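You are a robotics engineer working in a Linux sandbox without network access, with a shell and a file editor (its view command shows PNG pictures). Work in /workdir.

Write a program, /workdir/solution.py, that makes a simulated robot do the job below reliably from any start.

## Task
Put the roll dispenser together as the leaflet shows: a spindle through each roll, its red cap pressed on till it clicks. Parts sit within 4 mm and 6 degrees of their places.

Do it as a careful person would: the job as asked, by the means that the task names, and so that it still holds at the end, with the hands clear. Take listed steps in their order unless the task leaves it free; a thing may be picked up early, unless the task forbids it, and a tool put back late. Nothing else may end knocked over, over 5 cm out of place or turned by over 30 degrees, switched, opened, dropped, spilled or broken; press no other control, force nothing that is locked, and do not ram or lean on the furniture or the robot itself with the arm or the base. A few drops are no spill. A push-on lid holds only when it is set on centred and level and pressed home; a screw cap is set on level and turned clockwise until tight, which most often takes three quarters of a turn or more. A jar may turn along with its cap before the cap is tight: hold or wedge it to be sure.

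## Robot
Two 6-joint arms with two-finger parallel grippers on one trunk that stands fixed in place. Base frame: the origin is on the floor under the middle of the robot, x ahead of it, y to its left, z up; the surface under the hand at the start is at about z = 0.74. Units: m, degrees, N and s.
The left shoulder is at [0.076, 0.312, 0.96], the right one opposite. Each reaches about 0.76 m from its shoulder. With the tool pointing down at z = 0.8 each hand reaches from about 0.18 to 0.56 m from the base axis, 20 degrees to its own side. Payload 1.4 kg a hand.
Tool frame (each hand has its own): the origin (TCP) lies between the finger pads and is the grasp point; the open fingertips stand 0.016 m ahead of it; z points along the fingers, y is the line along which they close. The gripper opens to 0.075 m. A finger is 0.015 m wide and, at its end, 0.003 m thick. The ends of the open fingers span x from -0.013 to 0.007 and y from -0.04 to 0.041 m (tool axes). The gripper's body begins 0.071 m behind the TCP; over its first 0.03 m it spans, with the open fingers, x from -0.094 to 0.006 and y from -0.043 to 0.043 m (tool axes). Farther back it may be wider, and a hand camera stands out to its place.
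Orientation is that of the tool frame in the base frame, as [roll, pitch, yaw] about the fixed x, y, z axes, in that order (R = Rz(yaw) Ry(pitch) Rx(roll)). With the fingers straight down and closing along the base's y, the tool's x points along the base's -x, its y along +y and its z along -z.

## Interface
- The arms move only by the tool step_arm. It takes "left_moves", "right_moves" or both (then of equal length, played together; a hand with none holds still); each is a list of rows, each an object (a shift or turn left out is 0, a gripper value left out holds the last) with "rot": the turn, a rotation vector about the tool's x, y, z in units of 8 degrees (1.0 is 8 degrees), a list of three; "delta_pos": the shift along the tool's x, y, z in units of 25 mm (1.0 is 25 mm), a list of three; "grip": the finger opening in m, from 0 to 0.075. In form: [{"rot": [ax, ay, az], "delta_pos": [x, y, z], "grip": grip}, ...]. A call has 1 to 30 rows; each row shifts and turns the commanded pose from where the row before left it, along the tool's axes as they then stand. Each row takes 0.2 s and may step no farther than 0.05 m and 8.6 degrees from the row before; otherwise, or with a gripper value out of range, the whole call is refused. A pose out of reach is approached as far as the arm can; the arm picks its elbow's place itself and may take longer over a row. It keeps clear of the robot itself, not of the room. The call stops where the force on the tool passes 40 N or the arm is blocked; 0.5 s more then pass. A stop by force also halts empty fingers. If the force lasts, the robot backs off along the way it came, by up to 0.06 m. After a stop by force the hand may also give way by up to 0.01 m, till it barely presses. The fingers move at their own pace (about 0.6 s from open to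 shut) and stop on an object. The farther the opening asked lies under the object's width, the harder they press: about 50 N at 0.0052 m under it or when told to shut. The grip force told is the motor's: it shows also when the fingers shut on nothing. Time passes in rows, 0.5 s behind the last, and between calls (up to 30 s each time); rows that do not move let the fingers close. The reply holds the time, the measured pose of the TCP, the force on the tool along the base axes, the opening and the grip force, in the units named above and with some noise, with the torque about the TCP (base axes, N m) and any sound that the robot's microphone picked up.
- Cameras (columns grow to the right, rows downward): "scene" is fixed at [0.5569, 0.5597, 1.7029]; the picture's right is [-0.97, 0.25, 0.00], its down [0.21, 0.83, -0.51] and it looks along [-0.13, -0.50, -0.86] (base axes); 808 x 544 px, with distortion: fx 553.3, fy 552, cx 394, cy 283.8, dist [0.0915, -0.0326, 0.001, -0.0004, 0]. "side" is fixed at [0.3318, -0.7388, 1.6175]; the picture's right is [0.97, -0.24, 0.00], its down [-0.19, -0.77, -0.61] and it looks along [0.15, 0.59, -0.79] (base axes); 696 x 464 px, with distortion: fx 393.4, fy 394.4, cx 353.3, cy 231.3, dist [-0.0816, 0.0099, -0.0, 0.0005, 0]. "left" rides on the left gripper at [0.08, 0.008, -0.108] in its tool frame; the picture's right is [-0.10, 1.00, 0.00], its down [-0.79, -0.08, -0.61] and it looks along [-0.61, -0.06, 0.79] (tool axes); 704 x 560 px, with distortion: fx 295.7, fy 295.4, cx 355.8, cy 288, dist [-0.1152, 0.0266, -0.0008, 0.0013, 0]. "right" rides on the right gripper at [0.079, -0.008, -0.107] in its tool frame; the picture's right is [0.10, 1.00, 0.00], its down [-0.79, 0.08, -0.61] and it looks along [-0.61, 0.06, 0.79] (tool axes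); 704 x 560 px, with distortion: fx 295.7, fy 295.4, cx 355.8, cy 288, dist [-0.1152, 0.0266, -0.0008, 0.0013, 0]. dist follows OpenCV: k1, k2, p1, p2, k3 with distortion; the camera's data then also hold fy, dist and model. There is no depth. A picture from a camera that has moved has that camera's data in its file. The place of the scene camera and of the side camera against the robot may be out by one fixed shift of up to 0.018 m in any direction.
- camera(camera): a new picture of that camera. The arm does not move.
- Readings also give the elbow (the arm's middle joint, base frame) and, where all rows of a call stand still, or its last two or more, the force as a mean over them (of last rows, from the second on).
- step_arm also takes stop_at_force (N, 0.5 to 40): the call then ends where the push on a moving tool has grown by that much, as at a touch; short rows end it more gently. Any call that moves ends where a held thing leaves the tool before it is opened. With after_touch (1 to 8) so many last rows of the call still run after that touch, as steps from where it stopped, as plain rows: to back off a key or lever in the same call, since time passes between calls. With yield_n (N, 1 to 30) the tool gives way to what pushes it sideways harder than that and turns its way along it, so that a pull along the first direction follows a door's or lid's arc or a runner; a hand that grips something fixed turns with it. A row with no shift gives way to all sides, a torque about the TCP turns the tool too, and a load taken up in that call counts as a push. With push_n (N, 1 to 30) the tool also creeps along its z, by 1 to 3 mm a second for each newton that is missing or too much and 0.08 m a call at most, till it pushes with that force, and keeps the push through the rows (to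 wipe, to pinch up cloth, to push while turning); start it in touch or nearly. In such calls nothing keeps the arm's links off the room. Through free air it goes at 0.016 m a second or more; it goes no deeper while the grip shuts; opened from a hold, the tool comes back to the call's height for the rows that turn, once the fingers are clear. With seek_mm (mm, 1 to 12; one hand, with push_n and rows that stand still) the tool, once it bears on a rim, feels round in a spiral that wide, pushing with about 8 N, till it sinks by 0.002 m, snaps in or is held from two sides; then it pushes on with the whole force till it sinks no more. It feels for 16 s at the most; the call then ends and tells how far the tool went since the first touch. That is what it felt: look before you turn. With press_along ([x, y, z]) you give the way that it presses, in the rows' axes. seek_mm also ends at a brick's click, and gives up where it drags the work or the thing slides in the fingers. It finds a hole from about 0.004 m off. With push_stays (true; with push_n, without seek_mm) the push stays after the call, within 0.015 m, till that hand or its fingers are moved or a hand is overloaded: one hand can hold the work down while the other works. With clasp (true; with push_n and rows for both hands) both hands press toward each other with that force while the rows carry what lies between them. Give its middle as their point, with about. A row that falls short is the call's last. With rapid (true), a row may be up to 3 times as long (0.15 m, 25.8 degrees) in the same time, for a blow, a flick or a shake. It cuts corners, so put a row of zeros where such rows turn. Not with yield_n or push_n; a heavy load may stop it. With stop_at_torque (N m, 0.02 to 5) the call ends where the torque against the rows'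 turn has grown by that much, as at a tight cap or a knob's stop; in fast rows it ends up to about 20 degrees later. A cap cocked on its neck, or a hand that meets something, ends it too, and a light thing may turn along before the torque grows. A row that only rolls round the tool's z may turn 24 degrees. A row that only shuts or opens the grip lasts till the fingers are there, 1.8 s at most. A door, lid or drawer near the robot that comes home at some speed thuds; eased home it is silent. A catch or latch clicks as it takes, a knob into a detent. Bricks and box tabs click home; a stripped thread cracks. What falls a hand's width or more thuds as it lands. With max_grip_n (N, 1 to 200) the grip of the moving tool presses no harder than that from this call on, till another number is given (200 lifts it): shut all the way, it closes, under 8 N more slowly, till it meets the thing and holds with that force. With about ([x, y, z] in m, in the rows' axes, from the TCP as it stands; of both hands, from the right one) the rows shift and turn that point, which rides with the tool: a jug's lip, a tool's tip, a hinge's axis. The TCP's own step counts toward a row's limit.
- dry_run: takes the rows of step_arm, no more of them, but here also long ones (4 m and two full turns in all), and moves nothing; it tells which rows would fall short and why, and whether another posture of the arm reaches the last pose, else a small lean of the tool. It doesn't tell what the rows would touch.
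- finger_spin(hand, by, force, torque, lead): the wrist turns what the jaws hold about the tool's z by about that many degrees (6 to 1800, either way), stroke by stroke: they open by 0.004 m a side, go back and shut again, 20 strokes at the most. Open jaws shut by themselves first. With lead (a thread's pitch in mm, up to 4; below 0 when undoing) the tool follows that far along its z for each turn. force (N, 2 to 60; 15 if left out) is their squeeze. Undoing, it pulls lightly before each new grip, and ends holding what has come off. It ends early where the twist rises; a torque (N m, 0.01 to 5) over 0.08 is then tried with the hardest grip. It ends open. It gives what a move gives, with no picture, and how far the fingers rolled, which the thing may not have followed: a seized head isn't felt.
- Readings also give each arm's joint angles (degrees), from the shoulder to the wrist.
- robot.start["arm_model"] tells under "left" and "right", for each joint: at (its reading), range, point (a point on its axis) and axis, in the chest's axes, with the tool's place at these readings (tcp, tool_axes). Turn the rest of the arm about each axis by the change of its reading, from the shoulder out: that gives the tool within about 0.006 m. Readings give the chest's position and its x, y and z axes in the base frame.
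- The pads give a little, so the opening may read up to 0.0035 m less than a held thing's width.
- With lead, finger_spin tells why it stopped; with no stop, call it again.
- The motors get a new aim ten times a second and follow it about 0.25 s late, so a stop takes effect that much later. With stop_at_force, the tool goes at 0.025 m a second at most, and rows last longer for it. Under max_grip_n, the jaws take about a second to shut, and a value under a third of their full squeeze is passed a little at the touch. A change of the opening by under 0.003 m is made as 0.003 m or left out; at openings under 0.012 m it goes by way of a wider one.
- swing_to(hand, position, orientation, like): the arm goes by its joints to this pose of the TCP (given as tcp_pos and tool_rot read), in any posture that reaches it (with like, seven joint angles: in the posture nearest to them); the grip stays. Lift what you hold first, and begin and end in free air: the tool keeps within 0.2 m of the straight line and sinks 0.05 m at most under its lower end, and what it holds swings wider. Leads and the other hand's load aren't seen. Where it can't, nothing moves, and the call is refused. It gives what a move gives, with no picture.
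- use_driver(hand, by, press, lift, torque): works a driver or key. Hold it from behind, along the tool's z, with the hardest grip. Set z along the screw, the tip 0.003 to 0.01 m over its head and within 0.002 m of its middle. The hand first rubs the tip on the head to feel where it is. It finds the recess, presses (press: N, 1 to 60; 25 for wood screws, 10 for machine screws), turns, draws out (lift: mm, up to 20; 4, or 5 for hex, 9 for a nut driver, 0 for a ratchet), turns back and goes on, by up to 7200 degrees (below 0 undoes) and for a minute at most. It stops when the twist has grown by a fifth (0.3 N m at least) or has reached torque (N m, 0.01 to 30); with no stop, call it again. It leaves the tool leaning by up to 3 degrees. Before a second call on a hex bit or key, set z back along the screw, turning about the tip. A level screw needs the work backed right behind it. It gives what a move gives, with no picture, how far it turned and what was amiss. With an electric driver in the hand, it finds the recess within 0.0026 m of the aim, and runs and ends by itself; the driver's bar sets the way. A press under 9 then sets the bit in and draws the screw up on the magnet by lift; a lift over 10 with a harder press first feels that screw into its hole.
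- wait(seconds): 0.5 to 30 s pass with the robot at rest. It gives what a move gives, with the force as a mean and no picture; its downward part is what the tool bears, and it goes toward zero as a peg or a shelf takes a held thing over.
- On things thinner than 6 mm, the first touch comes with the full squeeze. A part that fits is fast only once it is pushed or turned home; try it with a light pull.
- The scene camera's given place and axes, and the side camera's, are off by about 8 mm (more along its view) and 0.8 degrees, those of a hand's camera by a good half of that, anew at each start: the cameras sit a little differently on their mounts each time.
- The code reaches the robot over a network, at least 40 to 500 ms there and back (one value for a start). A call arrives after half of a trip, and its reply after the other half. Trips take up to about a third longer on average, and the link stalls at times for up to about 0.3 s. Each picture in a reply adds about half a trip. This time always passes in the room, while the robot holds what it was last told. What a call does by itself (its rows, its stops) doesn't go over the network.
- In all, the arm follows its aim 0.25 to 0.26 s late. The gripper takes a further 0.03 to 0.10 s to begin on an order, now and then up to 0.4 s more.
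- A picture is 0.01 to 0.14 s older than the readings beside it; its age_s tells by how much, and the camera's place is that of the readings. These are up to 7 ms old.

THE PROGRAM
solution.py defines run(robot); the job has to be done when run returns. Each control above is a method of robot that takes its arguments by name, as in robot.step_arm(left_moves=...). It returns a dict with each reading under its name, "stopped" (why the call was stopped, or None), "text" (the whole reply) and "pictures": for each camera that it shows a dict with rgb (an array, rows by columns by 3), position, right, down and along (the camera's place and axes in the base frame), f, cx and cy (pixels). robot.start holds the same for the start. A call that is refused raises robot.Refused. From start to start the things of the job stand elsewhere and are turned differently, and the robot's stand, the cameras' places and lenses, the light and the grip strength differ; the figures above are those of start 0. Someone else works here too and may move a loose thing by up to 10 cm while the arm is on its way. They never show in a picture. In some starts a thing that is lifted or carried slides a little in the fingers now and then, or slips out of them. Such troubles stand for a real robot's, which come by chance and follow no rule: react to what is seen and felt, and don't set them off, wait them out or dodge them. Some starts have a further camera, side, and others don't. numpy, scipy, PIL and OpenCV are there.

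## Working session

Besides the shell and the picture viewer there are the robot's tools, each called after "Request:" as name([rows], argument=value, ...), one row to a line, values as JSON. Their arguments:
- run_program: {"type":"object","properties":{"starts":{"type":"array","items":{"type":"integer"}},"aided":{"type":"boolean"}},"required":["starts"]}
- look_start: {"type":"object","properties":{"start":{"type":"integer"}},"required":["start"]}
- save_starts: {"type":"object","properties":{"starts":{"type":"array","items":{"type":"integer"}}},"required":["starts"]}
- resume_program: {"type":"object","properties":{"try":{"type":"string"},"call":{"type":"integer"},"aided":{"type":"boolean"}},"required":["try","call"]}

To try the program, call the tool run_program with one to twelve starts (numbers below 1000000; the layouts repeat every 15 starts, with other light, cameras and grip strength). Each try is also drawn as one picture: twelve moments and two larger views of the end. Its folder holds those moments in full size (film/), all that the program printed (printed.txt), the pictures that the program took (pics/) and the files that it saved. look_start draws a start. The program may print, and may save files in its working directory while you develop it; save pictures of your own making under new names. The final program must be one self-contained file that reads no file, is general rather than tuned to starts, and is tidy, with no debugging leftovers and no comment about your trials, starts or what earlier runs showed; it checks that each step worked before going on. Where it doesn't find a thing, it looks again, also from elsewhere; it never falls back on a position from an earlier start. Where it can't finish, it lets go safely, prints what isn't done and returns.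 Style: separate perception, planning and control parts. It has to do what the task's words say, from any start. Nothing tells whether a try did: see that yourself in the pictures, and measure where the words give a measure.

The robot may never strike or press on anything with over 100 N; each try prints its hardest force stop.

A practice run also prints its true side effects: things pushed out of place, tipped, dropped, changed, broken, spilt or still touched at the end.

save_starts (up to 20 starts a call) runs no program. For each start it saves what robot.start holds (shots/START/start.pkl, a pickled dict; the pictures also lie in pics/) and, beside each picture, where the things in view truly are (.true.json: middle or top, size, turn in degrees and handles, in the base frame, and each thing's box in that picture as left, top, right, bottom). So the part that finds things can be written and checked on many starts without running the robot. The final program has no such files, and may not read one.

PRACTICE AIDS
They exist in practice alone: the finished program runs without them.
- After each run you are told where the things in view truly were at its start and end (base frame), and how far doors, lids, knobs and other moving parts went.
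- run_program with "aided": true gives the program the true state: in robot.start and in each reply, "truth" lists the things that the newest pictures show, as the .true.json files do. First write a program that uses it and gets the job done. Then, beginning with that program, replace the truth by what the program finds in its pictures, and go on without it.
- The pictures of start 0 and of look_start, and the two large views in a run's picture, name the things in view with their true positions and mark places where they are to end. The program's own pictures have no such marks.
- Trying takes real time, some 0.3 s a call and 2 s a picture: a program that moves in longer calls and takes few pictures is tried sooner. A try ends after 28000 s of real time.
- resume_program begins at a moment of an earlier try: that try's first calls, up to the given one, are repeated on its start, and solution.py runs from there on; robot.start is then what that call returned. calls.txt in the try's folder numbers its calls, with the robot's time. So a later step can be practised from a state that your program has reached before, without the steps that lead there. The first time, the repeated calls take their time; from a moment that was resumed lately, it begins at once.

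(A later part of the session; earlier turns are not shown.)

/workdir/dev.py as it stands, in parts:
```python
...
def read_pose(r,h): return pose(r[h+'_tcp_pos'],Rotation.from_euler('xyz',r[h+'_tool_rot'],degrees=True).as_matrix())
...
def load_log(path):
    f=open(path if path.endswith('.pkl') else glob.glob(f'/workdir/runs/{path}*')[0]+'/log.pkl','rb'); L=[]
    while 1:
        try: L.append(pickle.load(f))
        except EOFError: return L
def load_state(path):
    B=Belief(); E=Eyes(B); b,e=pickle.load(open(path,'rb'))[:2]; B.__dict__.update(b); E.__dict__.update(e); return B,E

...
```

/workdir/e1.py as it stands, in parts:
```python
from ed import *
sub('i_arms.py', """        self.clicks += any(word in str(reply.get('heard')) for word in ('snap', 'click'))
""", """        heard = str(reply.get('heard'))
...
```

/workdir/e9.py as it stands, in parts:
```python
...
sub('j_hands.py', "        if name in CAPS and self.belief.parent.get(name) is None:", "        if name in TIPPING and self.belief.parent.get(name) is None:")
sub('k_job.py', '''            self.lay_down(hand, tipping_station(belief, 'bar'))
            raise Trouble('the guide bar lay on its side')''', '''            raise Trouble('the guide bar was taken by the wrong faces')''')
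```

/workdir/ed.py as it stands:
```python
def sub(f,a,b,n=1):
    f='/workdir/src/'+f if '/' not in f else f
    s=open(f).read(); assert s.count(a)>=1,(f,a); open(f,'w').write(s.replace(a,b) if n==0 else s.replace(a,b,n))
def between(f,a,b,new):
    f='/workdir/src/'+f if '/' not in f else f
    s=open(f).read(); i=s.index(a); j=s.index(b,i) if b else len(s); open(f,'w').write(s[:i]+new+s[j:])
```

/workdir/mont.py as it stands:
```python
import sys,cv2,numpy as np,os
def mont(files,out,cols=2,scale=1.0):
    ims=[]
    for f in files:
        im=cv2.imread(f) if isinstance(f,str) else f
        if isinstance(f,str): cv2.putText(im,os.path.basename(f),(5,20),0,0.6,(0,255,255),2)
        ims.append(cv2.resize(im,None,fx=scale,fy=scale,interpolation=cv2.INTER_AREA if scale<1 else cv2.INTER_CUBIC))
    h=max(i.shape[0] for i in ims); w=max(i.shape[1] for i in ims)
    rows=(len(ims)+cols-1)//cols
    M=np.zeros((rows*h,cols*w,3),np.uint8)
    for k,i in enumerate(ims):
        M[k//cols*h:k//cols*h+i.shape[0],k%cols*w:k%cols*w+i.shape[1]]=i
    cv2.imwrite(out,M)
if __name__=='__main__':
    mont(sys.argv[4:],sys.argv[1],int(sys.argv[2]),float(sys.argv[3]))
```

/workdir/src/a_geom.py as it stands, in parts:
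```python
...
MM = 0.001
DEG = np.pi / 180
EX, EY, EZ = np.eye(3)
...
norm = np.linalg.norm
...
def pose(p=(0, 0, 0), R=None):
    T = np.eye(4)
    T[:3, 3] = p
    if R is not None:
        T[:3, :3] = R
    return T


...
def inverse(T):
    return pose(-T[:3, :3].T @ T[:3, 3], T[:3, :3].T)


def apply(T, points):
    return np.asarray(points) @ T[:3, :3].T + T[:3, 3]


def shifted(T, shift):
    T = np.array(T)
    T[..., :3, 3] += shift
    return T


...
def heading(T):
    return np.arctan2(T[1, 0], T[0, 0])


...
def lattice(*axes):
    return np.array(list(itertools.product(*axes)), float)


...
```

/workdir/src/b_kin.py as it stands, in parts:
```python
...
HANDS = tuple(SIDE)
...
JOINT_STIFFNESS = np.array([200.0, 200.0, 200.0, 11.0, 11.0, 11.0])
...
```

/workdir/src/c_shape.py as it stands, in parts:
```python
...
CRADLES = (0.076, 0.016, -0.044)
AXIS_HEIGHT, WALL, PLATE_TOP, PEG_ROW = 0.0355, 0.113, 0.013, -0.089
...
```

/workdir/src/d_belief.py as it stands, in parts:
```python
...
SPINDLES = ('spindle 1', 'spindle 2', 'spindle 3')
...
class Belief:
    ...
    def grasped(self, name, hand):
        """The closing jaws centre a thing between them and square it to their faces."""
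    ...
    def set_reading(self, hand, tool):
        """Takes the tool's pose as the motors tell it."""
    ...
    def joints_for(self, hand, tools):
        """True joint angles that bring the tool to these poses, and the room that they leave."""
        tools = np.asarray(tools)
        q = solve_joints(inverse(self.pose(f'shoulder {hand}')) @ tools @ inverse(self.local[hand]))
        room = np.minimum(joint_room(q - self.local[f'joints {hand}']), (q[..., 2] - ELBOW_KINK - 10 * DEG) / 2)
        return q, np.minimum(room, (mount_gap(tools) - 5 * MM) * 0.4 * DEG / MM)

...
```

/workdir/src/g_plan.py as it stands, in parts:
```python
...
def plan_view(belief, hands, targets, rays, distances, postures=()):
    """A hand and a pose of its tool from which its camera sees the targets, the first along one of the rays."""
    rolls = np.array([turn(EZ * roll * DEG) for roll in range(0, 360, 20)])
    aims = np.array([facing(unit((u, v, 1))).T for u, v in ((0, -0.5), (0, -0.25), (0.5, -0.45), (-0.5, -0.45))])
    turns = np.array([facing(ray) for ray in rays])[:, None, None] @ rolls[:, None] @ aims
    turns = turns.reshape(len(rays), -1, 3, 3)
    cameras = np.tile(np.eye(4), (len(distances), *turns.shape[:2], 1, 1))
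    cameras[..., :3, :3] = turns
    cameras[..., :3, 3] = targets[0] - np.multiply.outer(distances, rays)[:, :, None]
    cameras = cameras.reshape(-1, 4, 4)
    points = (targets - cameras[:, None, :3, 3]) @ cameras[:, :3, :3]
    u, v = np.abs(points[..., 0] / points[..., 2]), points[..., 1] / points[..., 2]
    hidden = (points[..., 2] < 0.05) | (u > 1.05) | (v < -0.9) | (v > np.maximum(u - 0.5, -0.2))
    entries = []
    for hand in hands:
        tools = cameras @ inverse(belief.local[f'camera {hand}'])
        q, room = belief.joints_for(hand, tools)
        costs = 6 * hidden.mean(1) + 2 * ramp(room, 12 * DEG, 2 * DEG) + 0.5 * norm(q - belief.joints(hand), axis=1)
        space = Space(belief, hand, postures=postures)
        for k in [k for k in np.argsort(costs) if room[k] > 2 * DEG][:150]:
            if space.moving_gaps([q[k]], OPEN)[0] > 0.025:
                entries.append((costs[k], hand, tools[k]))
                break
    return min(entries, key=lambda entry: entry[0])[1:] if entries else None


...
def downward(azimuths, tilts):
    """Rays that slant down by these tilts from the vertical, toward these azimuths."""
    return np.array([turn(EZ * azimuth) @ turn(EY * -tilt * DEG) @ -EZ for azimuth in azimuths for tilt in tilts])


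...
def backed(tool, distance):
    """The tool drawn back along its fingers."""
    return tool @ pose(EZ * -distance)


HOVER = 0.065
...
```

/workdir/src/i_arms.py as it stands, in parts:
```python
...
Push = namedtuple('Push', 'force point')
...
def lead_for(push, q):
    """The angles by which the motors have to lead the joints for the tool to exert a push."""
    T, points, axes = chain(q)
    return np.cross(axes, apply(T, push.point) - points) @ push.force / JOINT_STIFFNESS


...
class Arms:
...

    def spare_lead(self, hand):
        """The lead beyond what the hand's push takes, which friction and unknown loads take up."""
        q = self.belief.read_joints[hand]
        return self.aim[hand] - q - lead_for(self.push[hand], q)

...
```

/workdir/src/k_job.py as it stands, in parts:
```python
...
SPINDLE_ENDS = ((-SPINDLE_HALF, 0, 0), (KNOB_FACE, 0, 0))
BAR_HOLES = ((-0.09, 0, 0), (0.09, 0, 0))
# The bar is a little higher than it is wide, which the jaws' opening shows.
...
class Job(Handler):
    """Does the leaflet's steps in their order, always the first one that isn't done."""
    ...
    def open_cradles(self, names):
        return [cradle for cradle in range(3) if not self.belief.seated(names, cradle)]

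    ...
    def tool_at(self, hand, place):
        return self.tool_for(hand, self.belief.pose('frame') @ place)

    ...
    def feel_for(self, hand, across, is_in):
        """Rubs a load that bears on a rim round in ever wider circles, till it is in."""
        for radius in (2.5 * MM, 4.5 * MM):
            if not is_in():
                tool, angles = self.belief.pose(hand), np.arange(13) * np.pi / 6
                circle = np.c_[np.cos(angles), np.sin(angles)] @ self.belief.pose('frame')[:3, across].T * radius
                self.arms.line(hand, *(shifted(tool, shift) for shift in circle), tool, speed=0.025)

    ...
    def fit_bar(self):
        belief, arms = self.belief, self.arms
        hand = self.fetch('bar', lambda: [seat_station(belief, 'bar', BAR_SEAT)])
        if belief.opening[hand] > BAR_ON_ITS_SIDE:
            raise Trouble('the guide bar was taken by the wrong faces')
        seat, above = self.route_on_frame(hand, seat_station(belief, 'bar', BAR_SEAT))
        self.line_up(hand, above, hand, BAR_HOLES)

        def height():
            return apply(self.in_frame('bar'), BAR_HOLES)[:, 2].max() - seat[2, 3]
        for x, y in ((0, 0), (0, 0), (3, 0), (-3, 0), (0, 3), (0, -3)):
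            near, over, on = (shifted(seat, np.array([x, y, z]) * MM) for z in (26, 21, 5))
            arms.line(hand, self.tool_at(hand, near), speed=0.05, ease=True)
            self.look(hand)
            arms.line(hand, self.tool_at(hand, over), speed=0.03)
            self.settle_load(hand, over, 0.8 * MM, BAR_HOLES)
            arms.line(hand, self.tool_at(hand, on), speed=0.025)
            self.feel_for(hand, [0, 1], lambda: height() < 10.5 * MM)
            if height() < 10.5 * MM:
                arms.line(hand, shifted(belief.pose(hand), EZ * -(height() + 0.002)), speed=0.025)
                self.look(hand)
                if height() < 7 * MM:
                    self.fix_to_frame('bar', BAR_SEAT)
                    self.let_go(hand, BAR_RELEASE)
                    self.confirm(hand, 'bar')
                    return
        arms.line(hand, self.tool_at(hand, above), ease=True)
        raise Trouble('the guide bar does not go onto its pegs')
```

View /workdir/v/a.png

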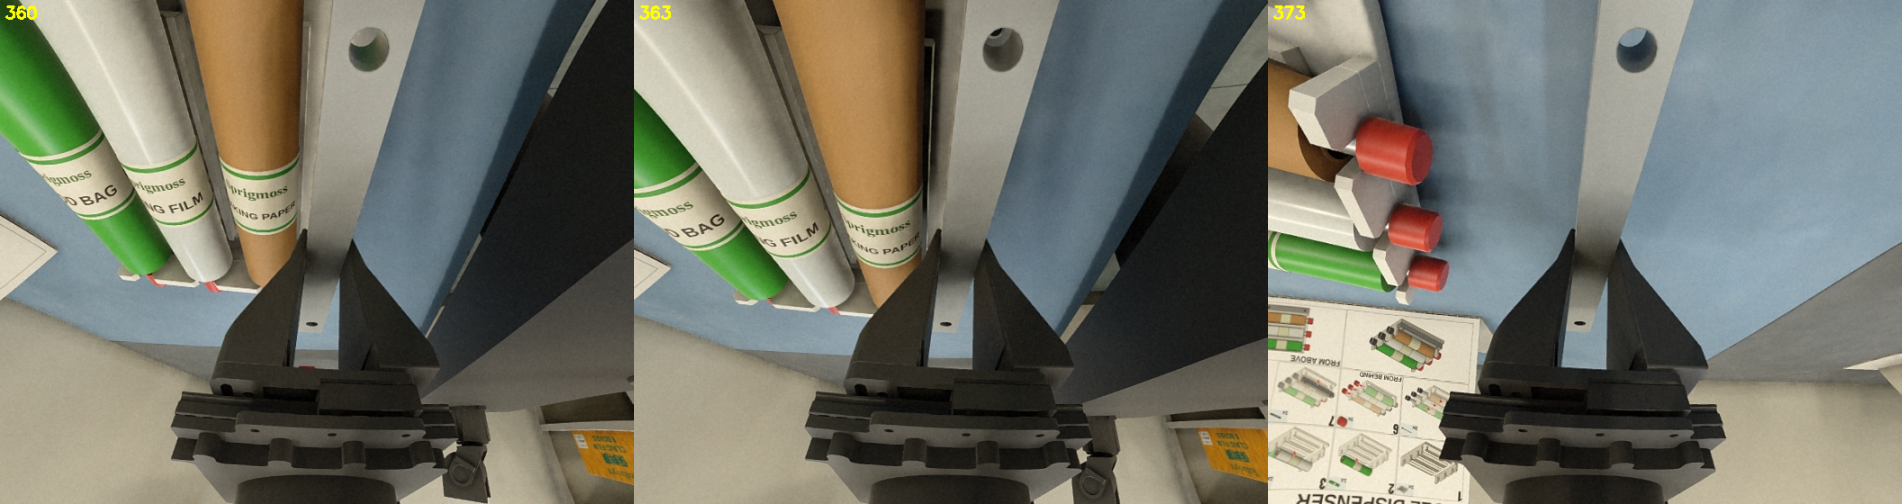

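```bash
cd /workdir && cat fake.py | head -90; cat fall.sh; grep -n "====\|watch_tip" runs/036_start154/trace.txt | cut -c1-150 | head -50
```

```text
"""Offline kinematic stand-in for the robot: exercises planner + job logic."""
import sys,os
os.environ['OMP_NUM_THREADS']=os.environ['OPENBLAS_NUM_THREADS']='1'
_argv=sys.argv; __name__='x'
exec(open('/workdir/top.py').read())
import traceback
LEAFLET={0:(.722,-.065,-85),1:(.689,.23,-94),2:(.698,.038,-89),3:(.741,.095,-90),4:(.627,-.284,-88),5:(.732,-.383,-75),6:(.726,.118,-85),7:(.725,-.064,-79),8:(.743,.14,-78),9:(.713,.05,-92),10:(.672,.276,-89),11:(.738,-.239,-83),12:(.769,-.051,-95),13:(.724,.122,-94),14:(.714,-.322,-89)}
def tops():
    if not os.path.exists('/workdir/tops.pkl'):
        out={}
        for s in range(15):
            st=start_of(s); B,E=fresh(st); E.see('scene',st['pictures']['scene']); out[s]=B.table_top
        pickle.dump(out,open('/workdir/tops.pkl','wb'))
    return pickle.load(open('/workdir/tops.pkl','rb'))
def near(sh,p):
    p=p[((p>sh.low-.007)&(p<sh.high+.007)).all(1)]
    return sh.distance(p).min() if len(p) else 1
class Fake:
    class Refused(Exception): pass
    def __init__(s,start,verbose=0,jitter=0):
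        st=start_of(start); s.layout=start%15; s.verbose=verbose; s.rng=np.random.default_rng(start+100*jitter)
        s.P=true_poses(truth(start)); x,y,a=LEAFLET[s.layout]; s.P['leaflet']=flat_pose(x,y,TABLE,a*DEG)
        if jitter:
            D=flat_pose(*s.rng.normal(size=2)*0.008,0,s.rng.normal()*1*DEG); s.P={n:D@T for n,T in s.P.items()}
        for n in s.P:
            if n not in SPINDLES: s.P[n]=flat_pose(*s.P[n][:2,3],0,heading(s.P[n]))@stance(n)
        if s.P['rest'][:3,0]@s.P['spindle 1'][:3,0]<0: s.P['rest']=s.P['rest']@HALF_TURN
        for n,T in zip(SPINDLES,REST_SLOTS): s.P[n]=s.P['rest']@T
        s.P0=dict(s.P)
        s.tool={h:read_pose(st,h) for h in HANDS}; s.aim=dict(s.tool); s.w=dict.fromkeys(HANDS,OPEN); s.held={h:None for h in HANDS}
        s.t=0; s.pics=0; s.calls=0; s.cpu=time.process_time(); s.compute=0; s.worst=0; s.heard=None; s.clicked=set(); s.on_rest=set(SPINDLES); s.frames=[]
        s.mount={h:inverse(s.tool[h])@pose(st['pictures'][h]['position'],Rotation.from_matrix(np.c_[st['pictures'][h]['right'],st['pictures'][h]['down'],st['pictures'][h]['along']]).as_matrix()) for h in HANDS}
        s.start=s.reply(); s.start['pictures']=dict.fromkeys(('scene','left','right')); s.touch={}; s.pushed={}
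    def reply(s):
        r={'time':s.t,'stopped':None,'text':'','heard':s.heard}; s.heard=None
        for h in HANDS:
            r[h+'_tcp_pos']=s.tool[h][:3,3]; r[h+'_tool_rot']=Rotation.from_matrix(s.tool[h][:3,:3]).as_euler('xyz',degrees=True); r[h+'_width']=s.w[h]; r[h+'_wrist_force']=-s.job.arms.push[h].force if hasattr(s,'job') else np.zeros(3)
        s.cpu=time.process_time(); return r
    def enter(s):
        d=time.process_time()-s.cpu; s.compute+=d; s.worst=max(s.worst,d); s.t+=d+0.3; s.calls+=1
        if s.verbose>1 and d>1.5: print('      [compute %.1f]'%d,[f.name for f in traceback.extract_stack()[3:-2]][-5:])
    def wait(s,seconds): s.enter(); s.t+=seconds; return s.reply()
    def camera(s,camera): s.enter(); s.pics+=1; s.t+=0.7; r=s.reply(); r['pictures']={camera:None}; return r
    def step_arm(s,left_moves=None,right_moves=None,max_grip_n=None,rapid=False):
        s.enter(); M={h:m for h,m in (('left',left_moves),('right',right_moves)) if m}
        n=len(next(iter(M.values()))); assert 1<=n<=30 and all(len(m)==n for m in M.values()); s.t+=0.2*n+0.5
        for k in range(n):
            for h,m in M.items():
                r=m[k]; dp=np.array(r['delta_pos'])*.025; dr=np.array(r['rot'])*8*DEG
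                if norm(dp)>0.05*(1+2*rapid) or norm(dr)>8.6*DEG*(1+2*rapid): raise s.Refused('row too long %s %s'%(dp,dr/DEG))
                s.aim[h]=s.aim[h]@pose(dp,turn(dr))
                q=solve_joints(shifted(s.aim[h],-shoulder(h))); q0=q
                for _ in range(25*bool(norm(s.job.arms.push[h].force))): q=q+0.4*(q0-lead_for(s.job.arms.push[h],q)-q)
                before=s.tool[h]; s.tool[h]=shifted(chain(q)[0],shoulder(h))
                if 'grip' in r: s.grip(h,r['grip'])
                if s.held[h]:
                    name,local=s.held[h]; T=s.tool[h]@local; s.P[name]=T
                    if name in SPINDLES and norm(before[:3,3]-s.tool[h][:3,3])>2*MM: s.on_rest.discard(name)
                if s.w[h]<2*MM:
                    for name in ('bar',*ROLLS):
                        tip=apply(s.tool[h],EZ*.014); d=SH[name].distance(apply(inverse(s.P[name]),tip[None]))[0]
                        if d<0.012 and abs((s.tool[h]-before)[2,3])<1*MM: s.P[name]=shifted(s.P[name],(s.tool[h]-before)[:3,3]*(1,1,0))
                if k==n-1 or s.job.arms.push[h] is s.pushed.get(h): s.check(h)
        s.pushed=dict(s.job.arms.push)
        if s.held['left'] and s.held['left'][0] in CAPS and norm(s.job.arms.push['left'].force)>(10,30)[len(s.clicked)==1] and s.held['left'][0] not in s.clicked:
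            s.clicked.add(s.held['left'][0]); s.heard='snap'
        return s.reply()
    def check(s,h):
        pts,way,_=hand_skin(); W=apply(s.tool[h],pts+s.w[h]*way); load=s.held[h] and s.held[h][0]
        where=[f.name for f in traceback.extract_stack() if f.name.startswith(('fit_','seat_','place_','shift','hook','begin','inspect','recover'))]
        def note(a,b,d):
            if d<0: key=(where[-1] if where else '',a,b); s.touch[key]=min(s.touch.get(key,0),round(float(d)/MM,1))
        note(h,'table',W[:,2].min()-TABLE)
        for n,T in s.P.items():
            if n!=load and norm(T[:3,3]-s.tool[h][:3,3])<0.45: note(h,n,near(SH[n],apply(inverse(T),W)))
        o=OTHER[h]; note(h,o,near(gripper_shape(round(s.w[o]/MM)),apply(inverse(s.tool[o]),W))-0.005)
        if load:
            L=apply(s.P[load],thing_skin(SH[load]))
            for n,T in s.P.items():
                if n!=load and not(load in SPINDLES+CAPS and where[-1] in('fit_spindle','fit_cap') and (n in ROLLS and load in SPINDLES or load in CAPS and n in SPINDLES or load in SPINDLES and n in CAPS)) and norm(T[:3,3]-s.P[load][:3,3])<0.45: note(load,n,near(SH[n],apply(inverse(T),L))+(-5.9*MM if load=='frame' else 3.5*MM))
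    def grip(s,h,g):
        if g>=s.w[h]:
            if s.held[h]:
                name=s.held[h][0]; T=s.P[name]; s.held[h]=None; F=inverse(s.P['frame'])@T
                if name!='frame' and max(abs(F[:2,3]))<0.15 and (max(abs(F[:2,3]))<0.105 or name in CAPS):
                    if name in ROLLS or name=='bar': F[2,3]=AXIS_HEIGHT if name in ROLLS else BAR_SEAT[2,3]
                    if name in CAPS: F[0,3]=CAP_HOME
                    s.P[name]=s.P['frame']@levelled(F)
                else: s.P[name]=flat_pose(*T[:2,3],0,heading(T))@stance(name)
                s.frames.append(topview(s.P,'%d %s %s'%(s.layout,h,name),300))
#!/bin/bash
# usage: fall.sh [jitter]
j=${1:-0}
(python3 fake.py 0 0.$j 2.$j 4.$j 6.$j 8.$j 10.$j 12.$j > f0.txt 2>&1 ) & python3 fake.py 0 1.$j 3.$j 5.$j 7.$j 9.$j 11.$j 13.$j 14.$j > f1.txt 2>&1; wait; grep -hv "put together" f0.txt f1.txt | cut -c1-330 | uniq -c
17:==== place_frame() after call 16 t29
18:==== place_frame() after call 16 t29
32:==== place_frame() after call 29 t56
46:==== seat_roll(0,) after call 42 t80
61:==== seat_roll(1,) after call 56 t104
95:==== seat_roll(2,) after call 89 t160
115:==== fit_spindle() after call 108 t186
126:  119 t207 watch_tip>go>travel L n20 at[ 333 -144  891] F[-2  3  0] w74.7 lead[0 0 0 0 0 0] push0   
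131:  124 t214 watch_tip>go>travel L n6 at[ 305 -218  946] F[ 0  0 -2] w74.7 lead[ 0  0  0 -1  0  0] push0   
150:==== fit_spindle() after call 142 t237
158:  150 t250 watch_tip>go>travel L n4 at[ 285 -165  929] F[ 1 -3 -1] w74.7 lead[0 0 0 0 0 0] push0   
164:  156 t263 watch_tip>go>travel L n28 at[ 286 -206  983] F[-1  4  1] w74.7 lead[ 0  0  0 -1  0  0] push0   
184:==== adjust('white roll', 1) after call 175 t288
196:==== fit_spindle() after call 186 t311
217:==== fit_spindle() after call 205 t342
224:  212 t359 watch_tip>go>travel L n18 at[ 355 -133  907] F[-2  2 -1] w74.7 lead[0 0 0 0 0 0] push0   
229:  217 t368 watch_tip>go>travel L n8 at[ 271 -228 1002] F[ 3 -3  0] w74.7 lead[ 0 -1  0 -1  0  0] push0   
250:==== adjust('brown roll', 2) after call 237 t393
264:==== fit_cap() after call 250 t418
307:==== fit_cap() after call 283 t467
351:==== fit_cap() after call 318 t512
392:==== fit_bar() after call 351 t556
423:==== fit_bar() after call 381 t604
446:==== inspect() after call 403 t634
```

```bash
cd /workdir && cat > t95.py <<'E'
from dev import *
B,E=load_state('runs/036_start154/pre188.pkl')
L=load_log('036_start154')
for k in (192,193):
    r=L[k][2]
    for h in HANDS: B.set_reading(h,read_pose(r,h)); B.opening[h]=r[h+'_width']
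    if k==192: B.grasped('spindle 3','right')
class R: 
    start=L[193][2]|{'pictures':{}}
J=Job(R()); J.belief=B; J.arms.belief=B
cradle=J.open_cradles(SPINDLES)[0]; print(cradle)
lane=J.lane('spindle 3',cradle)
places = lane.home, lane.before_far_slot, lane.deep, lane.midway, lane.raised
tools=[J.tool_at('right',p) for p in places]
q,room=B.joints_for('right',[*tools,backed(tools[0],HOVER),B.pose('right')])
print(q/DEG,room/DEG)
points = [*apply(lane.raised, SPINDLE_ENDS), *lattice((0, WALL), CRADLES, [AXIS_HEIGHT])]
targets=apply(B.pose('frame'),points); print(targets[:2])
def rays(azimuths, tilts): return downward(heading(B.pose('frame')) + np.array(azimuths) * DEG, tilts)
for name,post in [('all',q),('none',q[:0])]+[(k,np.delete(q,k,0)) for k in range(7)]:
    v=plan_view(B,['left'],targets,rays(range(-40, 41, 20), (40, 50, 60, 68)),(0.22,0.26,0.3),post)
    print(name, v and v[1][:3,3])
E
python3 t95.py
```

```text
2
[[ -6.74   7.89 147.    26.49  -5.28 -96.68]
 [-17.12   6.77 147.26  26.4   -4.98 -86.26]
 [-33.83   7.98 144.3   26.26  -6.07 -69.44]
 [-46.08  11.68 138.58  26.49  -6.43 -57.08]
 [-60.61  17.39 120.57  38.58  -4.22 -42.61]
 [ -5.14  -3.82 139.56  45.79  -5.24 -98.28]
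 [-44.37  68.36  43.13  38.04  17.34 -55.82]] [13.48  9.99 10.33  7.08 28.13 17.64  7.93]
[[ 0.27 -0.29  0.82]
 [ 0.22 -0.53  0.82]]
all None
none [ 0.33 -0.13  0.92]
0 None
1 None
2 None
3 None
4 None
5 [ 0.3  -0.15  0.93]
6 None
```

```bash
cd /workdir && sed -i 's/if room\[k\] > 2 \* DEG\]\[:150\]/if room[k] > 2 * DEG][:600]/' src/g_plan.py && cat >> t95.py <<'E'
for rs in (rays((-10,0,10),(48,55,62)),rays(range(-40, 41, 20), (40, 50, 60, 68)),rays(range(-60, 61, 20), (30,40, 50, 60, 68))):
  for ds in ((0.22,0.26,0.3),(0.26,0.3,0.35)):
    t=time.time(); v=plan_view(B,['left'],targets,rs,ds,q)
    if v:
        C=v[1]@B.local['camera left']; p=apply(inverse(C),targets); print(C[:3,3],norm(p[0]),(p[:,:2]/p[:,2:]).T,time.time()-t)
    else: print(None,time.time()-t)
E
python3 t95.py | tail -22
```

```text
 [ 0.22 -0.53  0.82]]
all [ 0.38 -0.13  0.86]
none [ 0.33 -0.13  0.92]
0 [ 0.38 -0.13  0.86]
1 [ 0.38 -0.13  0.86]
2 [ 0.38 -0.13  0.86]
3 [ 0.38 -0.13  0.86]
4 [ 0.38 -0.13  0.86]
5 [ 0.3  -0.15  0.93]
6 [ 0.38 -0.13  0.86]
[ 0.29 -0.03  0.96] 0.29999999999999993 [[-0.5  -0.87  0.    0.01  0.01 -0.26 -0.29 -0.33]
 [-0.45 -0.53  0.04 -0.16 -0.41 -0.08 -0.25 -0.47]] 0.386716365814209
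[0.29 0.02 0.98] 0.3499999999999999 [[-0.5  -0.65  0.11 -0.06 -0.28 -0.12 -0.27 -0.46]
 [-0.45 -0.24 -0.56 -0.7  -0.89 -0.41 -0.5  -0.6 ]] 0.01165461540222168
[ 0.34 -0.02  0.93] 0.2999999999999999 [[-0.5  -0.7   0.14  0.06 -0.06 -0.13 -0.23 -0.34]
 [-0.45 -0.35 -0.13 -0.36 -0.67 -0.15 -0.32 -0.53]] 0.40245723724365234
[0.35 0.02 0.95] 0.34999999999999987 [[-0.5  -0.62  0.11 -0.04 -0.23 -0.11 -0.24 -0.4 ]
 [-0.45 -0.3  -0.36 -0.54 -0.78 -0.29 -0.41 -0.57]] 0.016063690185546875
[ 0.34 -0.02  0.93] 0.2999999999999999 [[-0.5  -0.7   0.14  0.06 -0.06 -0.13 -0.23 -0.34]
 [-0.45 -0.35 -0.13 -0.36 -0.67 -0.15 -0.32 -0.53]] 0.40586233139038086
[0.35 0.02 0.95] 0.34999999999999987 [[-0.5  -0.62  0.11 -0.04 -0.23 -0.11 -0.24 -0.4 ]
 [-0.45 -0.3  -0.36 -0.54 -0.78 -0.29 -0.41 -0.57]] 0.023050546646118164
```

```bash
cd /workdir && python3 - <<'E'
from ed import *
sub('i_arms.py','''    def spare_lead(self, hand):''','''    def give(self, hand, force):
        """How far the aim has to lie beyond what the tool touches for it to press with this force."""
        lead = lead_for(Push(force, np.zeros(3)), self.belief.read_joints[hand])
        return lead ** 2 @ JOINT_STIFFNESS / norm(force)

    def spare_lead(self, hand):''')
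sub('k_job.py','''        for x, y in ((0, 0), (0, 0), (3, 0), (-3, 0), (0, 3), (0, -3)):
            near, over, on = (shifted(seat, np.array([x, y, z]) * MM) for z in (26, 21, 5))
''','''        dip = np.clip(arms.give(hand, EZ * 24), 6 * MM, 13 * MM)

        def is_on():
            return height() < PEG_LENGTH - 0.58 * dip
        for x, y in np.array([(0, 0), (0, 0), (3, 0), (-3, 0), (0, 3), (0, -3)]) * MM:
            near, over, on = (shifted(seat, (x, y, PEG_LENGTH + z)) for z in (8 * MM, 3 * MM, -dip))
''')
sub('k_job.py','''            self.feel_for(hand, [0, 1], lambda: height() < 10.5 * MM)
            if height() < 10.5 * MM:
''','''            self.feel_for(hand, [0, 1], is_on)
            if is_on():
''')
sub('k_job.py',"BAR_HOLES = ((-0.09, 0, 0), (0.09, 0, 0))","BAR_HOLES, PEG_LENGTH = ((-0.09, 0, 0), (0.09, 0, 0)), 0.018")
E
grep -h "fit_bar>line" runs/036_*/trace.txt runs/035_*/trace.txt | cut -c1-190 | head -90; cat chk.py
```

```text
  393 t536 method>fit_bar>line R n3 at[273  40 802] F[ 0  0 -1] w19.2 lead[0 0 0 0 0 0] push0 on frame [-91.9 -87.9  51.5] [ 88.1 -87.9  50.8]  
  395 t538 method>fit_bar>line R n2 at[272  38 794] F[0 0 1] w19.2 lead[0 0 0 0 0 0] push0 on frame [-90.7 -88.6  44.3] [ 89.3 -88.8  43.6]  
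  399 t542 method>fit_bar>line R n4 at[272  38 782] F[0 0 1] w19.2 lead[0 0 0 1 0 0] push0 on frame [-90.1 -88.6  31.6] [ 89.9 -88.7  31.7]  
  400 t543 method>fit_bar>line R n2 at[271  39 774] F[-1 -4  4] w19.2 lead[0 0 0 1 0 0] push0 on frame [-91.9 -88.9  23.3] [ 88.1 -88.7  22.9]  
  431 t616 method>fit_bar>line L n3 at[392 323 803] F[0 0 0] w19.1 lead[0 0 0 0 0 0] push0 on frame [-90.6 -89.7  51.3] [ 89.4 -90.3  51. ]  
  433 t618 method>fit_bar>line L n2 at[392 322 798] F[0 0 1] w19.1 lead[0 1 0 0 0 1] push0 on frame [-89.  -88.7  46.2] [ 91.  -89.9  45.9]  
  437 t621 method>fit_bar>line L n4 at[392 322 782] F[-1 -1  0] w19.1 lead[0 0 0 0 0 1] push0 on frame [-89.  -89.2  29.6] [ 91.  -88.4  30.2]  
  438 t622 method>fit_bar>line L n2 at[392 322 776] F[-1  1  7] w19.1 lead[ 0  1  0 -1  0  1] push0 on frame [-89.  -89.4  23.8] [ 91.  -88.6  25. ]  
  377 t539 method>fit_bar>line R n3 at[251   0 806] F[-1 -2 -1] w19.5 lead[ 0  0 -1  0  0  0] push0 on frame [ 94.9 -94.7  48.1] [-85.1 -94.9  46.4]  
  379 t541 method>fit_bar>line R n2 at[255   4 803] F[-2 -2  0] w19.5 lead[ 0  0 -1  0  0  0] push0 on frame [ 90.9 -89.8  45.3] [-89.1 -89.3  44.2]  
  383 t545 method>fit_bar>line R n4 at[254   4 788] F[0 1 0] w19.5 lead[ 0  1 -1  0  0  0] push0 on frame [ 90.6 -90.4  29.4] [-89.4 -90.6  29.3]  
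  384 t546 method>fit_bar>line R n2 at[255   5 782] F[-1 -2  4] w19.1 lead[ 0  1 -1  0  0  0] push0 on frame [ 90.1 -89.7  23.9] [-89.9 -89.8  24.5]  
  375 t616 method>fit_bar>line R n3 at[282  77 804] F[-1 -2  1] w19.4 lead[0 0 0 0 0 0] push0 on frame [-89.  -90.9  50.8] [ 91.  -90.8  51.3]  
  377 t618 method>fit_bar>line R n2 at[284  77 797] F[0 0 1] w19.4 lead[0 0 0 0 0 0] push0 on frame [-89.2 -89.1  44.1] [ 90.8 -89.3  44.4]  
  380 t622 method>fit_bar>line R n4 at[283  78 783] F[-1  0  0] w19.4 lead[0 0 0 0 0 0] push0 on frame [-89.5 -89.3  30.5] [ 90.5 -89.3  30.5]  
  381 t623 method>fit_bar>line R n2 at[283  77 776] F[ 0 -2  3] w19.4 lead[0 1 0 0 0 0] push0 on frame [-89.4 -89.5  23.1] [ 90.6 -89.5  22.8]  
  362 t577 method>fit_bar>line R n3 at[ 257 -166  807] F[1 0 0] w19.2 lead[ 0  1  0 -1  0  0] push0 on frame [-90.6 -87.9  55.1] [ 89.4 -88.3  54.4]  
  364 t579 method>fit_bar>line R n2 at[ 255 -166  797] F[0 1 1] w19.2 lead[0 1 0 0 0 0] push0 on frame [-90.9 -90.5  45.5] [ 89.1 -89.7  44.1]  
  369 t586 method>fit_bar>line R n4 at[ 254 -168  793] F[ 0  0 -1] w19.2 lead[0 0 0 0 0 0] push0 on frame [-88.5 -90.3  40.7] [ 91.5 -90.9  41.4]  
  392 t623 method>fit_bar>line L n3 at[ 257 -156  802] F[-1  0  1] w19.2 lead[ 0  0 -1  1  0  0] push0 on frame [ 88.8 -90.9  49.3] [-91.2 -90.4  49.3]  
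  394 t625 method>fit_bar>line L n1 at[ 259 -156  796] F[-2  3 -1] w19.2 lead[ 0  1 -1  1  0  0] push0 on frame [ 89.  -88.8  43.2] [-91.  -88.4  43.1]  
  398 t629 method>fit_bar>line L n4 at[ 258 -157  785] F[ 0 -1  0] w19.2 lead[ 0  0 -1  1  0  0] push0 on frame [ 90.5 -88.6  32.3] [-89.5 -89.3  31.8]  
  399 t631 method>fit_bar>line L n3 at[ 258 -158  776] F[-1  2  4] w19.2 lead[ 0  1 -1  1  0  0] push0 on frame [ 91.4 -88.6  23.6] [-88.6 -88.9  22.5]  
  359 t516 method>fit_bar>line R n3 at[288 190 804] F[1 0 1] w19.2 lead[ 0  0  0 -1  0  0] push0 on frame [ 91.6 -88.7  52.5] [-88.4 -87.8  51.4]  
  361 t518 method>fit_bar>line R n2 at[288 193 796] F[-1 -2  1] w19.2 lead[ 0  0  1 -1  0  0] push0 on frame [ 88.6 -88.5  44. ] [-91.4 -88.8  43.2]  
  364 t522 method>fit_bar>line R n4 at[288 192 786] F[0 0 0] w19.2 lead[ 0  0  1 -1  0  0] push0 on frame [ 88.8 -88.7  34.1] [-91.2 -89.1  34.9]  
  367 t528 method>fit_bar>line R n2 at[288 191 800] F[ 2  4 -1] w19.1 lead[0 0 0 0 0 0] push0 on frame [ 90.2 -89.2  48.2] [-89.8 -89.3  48.3]  
  369 t529 method>fit_bar>line R n1 at[288 192 800] F[-1 -2  0] w19.1 lead[ 0  0  0 -1  0  0] push0 on frame [ 89.6 -88.7  47.7] [-90.4 -88.4  47.6]  
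  373 t533 method>fit_bar>line R n3 at[288 192 785] F[-1 -2  0] w19.1 lead[ 0  0  0 -1  0  0] push0 on frame [ 89.  -88.6  32.8] [-91.  -89.3  33.4]  
  374 t534 method>fit_bar>line R n3 at[287 193 775] F[ 0 -1  4] w19.1 lead[ 0  0  1 -1  0  0] push0 on frame [ 87.6 -89.4  22.6] [-92.4 -90.2  23.2]  
  440 t592 method>fit_bar>line L n3 at[385 320 802] F[0 0 1] w19.2 lead[0 0 0 0 0 0] push0 on frame [-90.5 -87.4  52.1] [ 89.5 -87.6  51.9]  
  442 t594 method>fit_bar>line L n2 at[383 320 794] F[ 0 -1  0] w19.2 lead[0 0 0 0 0 0] push0 on frame [-89.6 -88.2  44.5] [ 90.4 -89.4  44.7]  
  446 t598 method>fit_bar>line L n4 at[380 321 787] F[-2 -1 29] w19.2 lead[ 0  1  1 -3  0  0] push0 on frame [-89.3 -92.7  37.1] [ 90.7 -92.3  38. ]  
  449 t603 method>fit_bar>line L n3 at[383 320 799] F[ 0  0 -2] w19.2 lead[0 0 0 1 0 0] push0 on frame [-90.4 -88.5  50. ] [ 89.6 -88.8  48.2]  
  451 t604 method>fit_bar>line L n1 at[384 320 797] F[-1  1  0] w19.2 lead[0 0 0 0 0 0] push0 on frame [-89.5 -88.   46.2] [ 90.5 -88.7  47.8]  
  455 t608 method>fit_bar>line L n4 at[382 322 787] F[-3 -1 29] w19.2 lead[ 0  1  1 -2  0  0] push0 on frame [-90.9 -91.1  37.7] [ 89.1 -90.6  37.4]  
  458 t613 method>fit_bar>line L n3 at[383 320 800] F[ 2  0 -1] w19.2 lead[0 0 0 1 0 0] push0 on frame [-88.8 -88.6  50. ] [ 91.2 -88.7  49.3]  
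  460 t614 method>fit_bar>line L n1 at[382 316 797] F[0 0 0] w19.2 lead[0 0 0 0 0 1] push0 on frame [-85.3 -87.2  46.2] [ 94.7 -89.   47.3]  
  464 t618 method>fit_bar>line L n4 at[381 317 788] F[-2 -1 28] w19.2 lead[ 0  1  1 -2  0  0] push0 on frame [-86.4 -89.4  38.2] [ 93.6 -89.7  37.4]  
  467 t623 method>fit_bar>line L n3 at[385 323 800] F[-1  0 -3] w19.2 lead[ 0  0  0  0 -1  0] push0 on frame [-92.9 -87.7  50.4] [ 87.1 -88.2  48.6]  
  469 t624 method>fit_bar>line L n1 at[385 324 798] F[-1  0  1] w19.2 lead[0 0 0 0 0 0] push0 on frame [-93.1 -87.5  46.7] [ 86.9 -88.3  48.1]  
  473 t628 method>fit_bar>line L n4 at[383 324 780] F[0 0 0] w19.2 lead[0 0 0 0 0 1] push0 on frame [-92.3 -89.4  29.9] [ 87.7 -89.4  29.8]  
  474 t629 method>fit_bar>line L n2 at[383 325 774] F[ 0 -1  4] w19.2 lead[0 0 0 0 0 0] push0 on frame [-93.4 -90.   23.8] [ 86.6 -89.5  22.7]  
  333 t538 method>fit_bar>line R n3 at[311 138 804] F[-2 -4  0] w19.1 lead[ 0 -1  1 -1  0  0] push0 on frame [-90.9 -88.   49.5] [ 89.1 -88.4  50.1]  
  335 t540 method>fit_bar>line R n1 at[308 137 798] F[ 2  3 -1] w19.1 lead[ 0 -1  1 -1  0  0] push0 on frame [-89.4 -90.   43.7] [ 90.6 -89.5  44.1]  
  339 t545 method>fit_bar>line R n4 at[310 138 793] F[-2 -3 14] w19.1 lead[ 0  0  2 -1  0  0] push0 on frame [-91.3 -87.2  39.3] [ 88.7 -88.5  37.5]  
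  342 t551 method>fit_bar>line R n3 at[309 136 785] F[-1 -1 22] w19.1 lead[ 0  1  2 -3  0  0] push0 on frame [-89.3 -87.9  31.4] [ 90.7 -89.7  30.7]  
  344 t555 method>fit_bar>line R n9 at[309 141 799] F[-3 -5  0] w19.1 lead[ 0 -1  1 -1 -1  0] push0 on frame [-91.5 -88.3  47.6] [ 88.5 -89.1  47.3]  
  346 t557 method>fit_bar>line R n2 at[307 136 800] F[ 3  5 -1] w19.1 lead[ 0 -1  2 -1  0  0] push0 on frame [-89.4 -90.3  42.5] [ 90.6 -89.4  43.5]  
  350 t561 method>fit_bar>line R n4 at[308 135 795] F[-2 -4 12] w19.1 lead[ 0  0  2 -2  0  0] push0 on frame [-88.6 -89.5  38.4] [ 91.4 -89.4  38.9]  
  353 t569 method>fit_bar>line R n2 at[309 138 780] F[-2 -3  3] w19.1 lead[ 0 -1  2 -1  0  0] push0 on frame [-92.4 -88.9  24.6] [ 87.6 -88.8  23. ]  
  395 t568 method>fit_bar>line L n3 at[267 339 799] F[-1  0  1] w19.1 lead[0 0 0 1 0 0] push0 on frame [ 91.2 -89.7  49. ] [-88.8 -89.1  48.1]  
  397 t570 method>fit_bar>line L n1 at[267 341 795] F[-1  0  0] w19.1 lead[ 0  0 -1  1  0  0] push0 on frame [ 88.9 -89.9  43.6] [-91.1 -89.8  44.6]  
  400 t573 method>fit_bar>line L n4 at[268 340 781] F[0 1 0] w19.1 lead[0 0 0 0 0 0] push0 on frame [ 90.4 -88.6  29.8] [-89.6 -88.6  29.3]  
  401 t574 method>fit_bar>line L n2 at[269 339 776] F[-3  4 18] w19.1 lead[ 0  0  0 -1  0  0] push0 on frame [ 90.5 -88.3  25. ] [-89.5 -88.3  24.2]  
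  347 t499 method>fit_bar>line R n3 at[301  52 805] F[0 1 1] w19.2 lead[ 0  0  1 -2  0  0] push0 on frame [-88.7 -88.7  52.3] [ 91.3 -88.4  53.3]  
  349 t501 method>fit_bar>line R n2 at[301  53 796] F[ 0 -1  1] w19.2 lead[ 0  0  1 -1  0  0] push0 on frame [-89.4 -87.7  44.4] [ 90.6 -88.2  44.2]  
  353 t505 method>fit_bar>line R n4 at[300  53 784] F[-1 -1  1] w19.2 lead[ 0  0  0 -1  0  0] push0 on frame [-90.1 -89.   32.1] [ 89.9 -88.8  32.5]  
  354 t506 method>fit_bar>line R n3 at[300  55 775] F[ 0 -2  4] w19.2 lead[ 0  0  1 -1  0  0] push0 on frame [-91.9 -88.5  23.9] [ 88.1 -88.1  23. ]  
  371 t524 method>fit_bar>line R n3 at[ 278 -133  804] F[ 0  0 -1] w19.2 lead[0 1 0 0 0 0] push0 on frame [ 89.  -91.2  51.2] [-91.  -92.5  52.8]  
  373 t526 method>fit_bar>line R n2 at[ 279 -134  798] F[-1 -1  0] w19.2 lead[0 1 0 0 0 0] push0 on frame [ 89.7 -90.1  45.2] [-90.3 -90.3  45.9]  
  377 t529 method>fit_bar>line R n4 at[ 280 -135  782] F[0 0 0] w19.2 lead[0 1 0 0 0 0] push0 on frame [ 90.4 -89.5  30.2] [-89.6 -89.2  30.2]  
  378 t530 method>fit_bar>line R n2 at[ 279 -135  776] F[-1 -2  8] w19.2 lead[ 0  1  0  0 -1  0] push0 on frame [ 89.7 -89.8  23.3] [-90.3 -89.4  24. ]  
  338 t599 method>fit_bar>line R n3 at[271  85 809] F[0 0 0] w19.5 lead[0 0 0 0 0 0] push0 on frame [-90.5 -90.3  50.7] [ 89.5 -89.5  51. ]  
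  340 t601 method>fit_bar>line R n2 at[273  83 803] F[0 0 1] w19.5 lead[ 0  0  1 -1  0  0] push0 on frame [-88.2 -88.8  44.4] [ 91.8 -88.4  44.7]  
  344 t606 method>fit_bar>line R n4 at[271  83 790] F[0 0 0] w19.5 lead[0 0 0 0 0 0] push0 on frame [-88.9 -90.3  31.4] [ 91.1 -90.   30.8]  
  345 t608 method>fit_bar>line R n2 at[271  83 782] F[1 1 6] w19.5 lead[ 0  0  0 -1  0  0] push0 on frame [-88.7 -90.4  23.2] [ 91.3 -90.   23.3]  
  419 t692 method>fit_bar>line R n3 at[ 264 -203  797] F[-1  1  0] w19.2 lead[ 0 -1  0  1  0  0] push0 on frame [-89.8 -85.1  46.8] [ 90.2 -85.8  47.4]  
  421 t694 method>fit_bar>line R n1 at[ 261 -203  794] F[ 2  0 -2] w19.2 lead[ 0 -2  0  1  0  0] push0 on frame [-90.8 -89.   44.2] [ 89.2 -88.1  44.4]  
  423 t697 method>fit_bar>line R n4 at[ 260 -203  779] F[-1  0  1] w19.2 lead[ 0 -1  0  2  0  0] push0 on frame [-90.4 -89.6  29.8] [ 89.6 -90.1  29. ]  
  424 t698 method>fit_bar>line R n2 at[ 260 -203  773] F[-1 -3 13] w19.2 lead[ 0 -1  0  1  0  0] push0 on frame [-91.  -89.8  23.1] [ 89.  -90.2  22.4]  
  363 t539 method>fit_bar>line R n3 at[340  72 804] F[0 0 1] w19.1 lead[0 1 0 0 0 0] push0 on frame [-90.4 -90.   52.5] [ 89.6 -89.3  51.7]  
  365 t541 method>fit_bar>line R n2 at[343  72 795] F[-1  0  1] w19.1 lead[ 0  0  1 -1  0  0] push0 on frame [-89.3 -87.3  43.1] [ 90.7 -87.1  43.5]  
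  369 t545 method>fit_bar>line R n4 at[341  72 784] F[-1 -1  0] w19.1 lead[ 0  0  0 -1  0  0] push0 on frame [-89.8 -89.   32.5] [ 90.2 -88.6  32.3]  
  370 t546 method>fit_bar>line R n3 at[340  73 776] F[2 1 8] w19.1 lead[ 0  0  1 -1  0  0] push0 on frame [-91.  -89.2  24.3] [ 89.  -88.5  23.7]  
  441 t678 method>fit_bar>line R n3 at[ 247 -185  802] F[0 0 1] w19.2 lead[ 0 -1  1  0  0  0] push0 on frame [-91.6 -86.4  48.6] [ 88.4 -87.8  49.3]  
  443 t680 method>fit_bar>line R n1 at[ 245 -186  797] F[1 1 0] w19.2 lead[ 0 -1  1  0  0  0] push0 on frame [-89.5 -88.3  44.4] [ 90.5 -88.9  44.5]  
  445 t682 method>fit_bar>line R n4 at[ 243 -185  784] F[0 1 1] w19.2 lead[ 0 -1  1  0  0  0] push0 on frame [-90.1 -90.8  30.8] [ 89.9 -89.9  30.7]  
  446 t684 method>fit_bar>line R n2 at[ 243 -185  776] F[ 1 -1 16] w19.2 lead[ 0  0  1 -1  0  0] push0 on frame [-90.1 -91.   22.9] [ 89.9 -90.   22.7]  
  375 t515 method>fit_bar>line R n3 at[381  60 801] F[1 1 0] w19.2 lead[0 0 0 0 0 0] push0 on frame [ 89.8 -88.7  49.3] [-90.2 -88.2  49.9]  
  377 t516 method>fit_bar>line R n1 at[380  60 797] F[-1 -2  0] w19.2 lead[0 0 0 0 0 0] push0 on frame [ 89.8 -89.5  44.6] [-90.2 -90.   44.5]  
  381 t520 method>fit_bar>line R n4 at[381  61 791] F[ 1  2 13] w19.2 lead[ 0  1  0 -1 -1  0] push0 on frame [ 88.7 -88.4  38.2] [-91.3 -88.1  39.7]  
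  384 t526 method>fit_bar>line R n2 at[380  60 799] F[ 3  4 -1] w19.2 lead[0 0 0 0 0 0] push0 on frame [ 89.9 -89.9  46.6] [-90.1 -89.7  46.8]  
  386 t528 method>fit_bar>line R n1 at[381  60 799] F[-2 -2  0] w19.2 lead[0 0 0 0 0 0] push0 on frame [ 90.3 -88.7  46. ] [-89.7 -89.   46.6]  
  390 t532 method>fit_bar>line R n4 at[379  59 781] F[1 1 1] w19.2 lead[0 0 0 0 0 0] push0 on frame [ 91.3 -90.6  28.7] [-88.7 -90.5  28.1]  
  391 t533 method>fit_bar>line R n2 at[380  59 776] F[-2 -4  3] w19.2 lead[0 0 0 0 0 0] push0 on frame [ 91.2 -90.2  24. ] [-88.8 -90.   23.7]  
  410 t635 method>fit_bar>line R n3 at[ 260 -188  803] F[1 1 0] w19.1 lead[ 0  1 -1  0  0  0] push0 on frame [ 92.2 -90.7  50.8] [-87.8 -90.5  50.7]  
  412 t637 method>fit_bar>line R n1 at[ 259 -184  798] F[0 0 2] w19.1 lead[ 0  1 -1  0  0  0] push0 on frame [ 89.4 -89.6  45.3] [-90.6 -90.2  44.9]  
  414 t639 method>fit_bar>line R n4 at[ 260 -183  782] F[0 0 1] w19.1 lead[ 0  1 -1  0  0  0] push0 on frame [ 89.1 -89.2  29.2] [-90.9 -89.8  29.1]  
  415 t641 method>fit_bar>line R n2 at[ 260 -184  777] F[-1 -1  2] w19.1 lead[ 0  1 -1  0  0  0] push0 on frame [ 89.3 -89.4  23.2] [-90.7 -89.   24.1]  
# end deviations from the last truth in aided logs, or from pasted text (stdin)
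import sys,re,glob,pickle,numpy as np
def report(tag,things):
    fr=[t for t in things if t[0]=='dispenser frame'][0]; sp=[t for t in things if t[0]=='spindle']; cp=[t for t in things if t[0]=='end cap']
    a=np.radians(fr[2]); 
    if len(sp)==3 and len(cp)==3:
        d=np.mean([t[1] for t in sp],0)-np.mean([t[1] for t in cp],0); b=np.arctan2(d[1],d[0]); a+=np.clip((b-a+np.pi)%(2*np.pi)-np.pi,-.0087,.0087)
    R=np.array([[np.cos(a),np.sin(a),0],[-np.sin(a),np.cos(a),0],[0,0,1]]); out=[]; worst=0
    for n,p,yaw in things:
        q=R@(np.array(p)-fr[1])*1000; cy=min((76,16,-44),key=lambda y:abs(y-q[1]))
        want={'food bag refill':(0,76,7),'cling film refill':(0,16,7),'baking paper refill':(0,-44,7),'spindle':(4,cy,7),'end cap':(-127,cy,7),'guide bar':(0,-89,-4)}.get(n)
        if want is None: continue
        e=q-want; dy=(yaw-fr[2]+45)%90-45; worst=max(worst,np.linalg.norm(e)); out.append('%s %.1f,%.1f%s'%(n.split()[-1 if n in('end cap','guide bar') else 0][:4],e[0],e[1],' z%.0f'%e[2] if abs(e[2])>1.2 else '')+(' yaw%d'%dy if abs(dy)>1.5 else ''))
    print(tag,'n',len(out),'worst %.1f |'%worst,' | '.join(out))
if len(sys.argv)>1:
    for d in sorted(glob.glob(f'runs/{sys.argv[1]}*')):
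        f=open(d+'/log.pkl','rb'); last=[]
        while 1:
            try: e=pickle.load(f)
            except Exception: break
            if e[0]=='camera': last=(last+[e[2]['truth']])[-3:]
        T={(t['name'],tuple(np.round(t['centre'],2))):t for tr in last for t in tr if 'centre' in t and 'yaw' in t}
        report(d[5:],[(t['name'],np.array(t['centre']),t['yaw']) for t in T.values()])
else:
    for l in sys.stdin:
        if 'middle' in l: report(l.split(':')[0],[(m[0].strip(),np.array(eval(m[1])),float(m[2])) for m in re.findall(r'([a-z ]+) middle (\[[^\]]*\]), turned (-?[\d.]+) degrees',l)])
```

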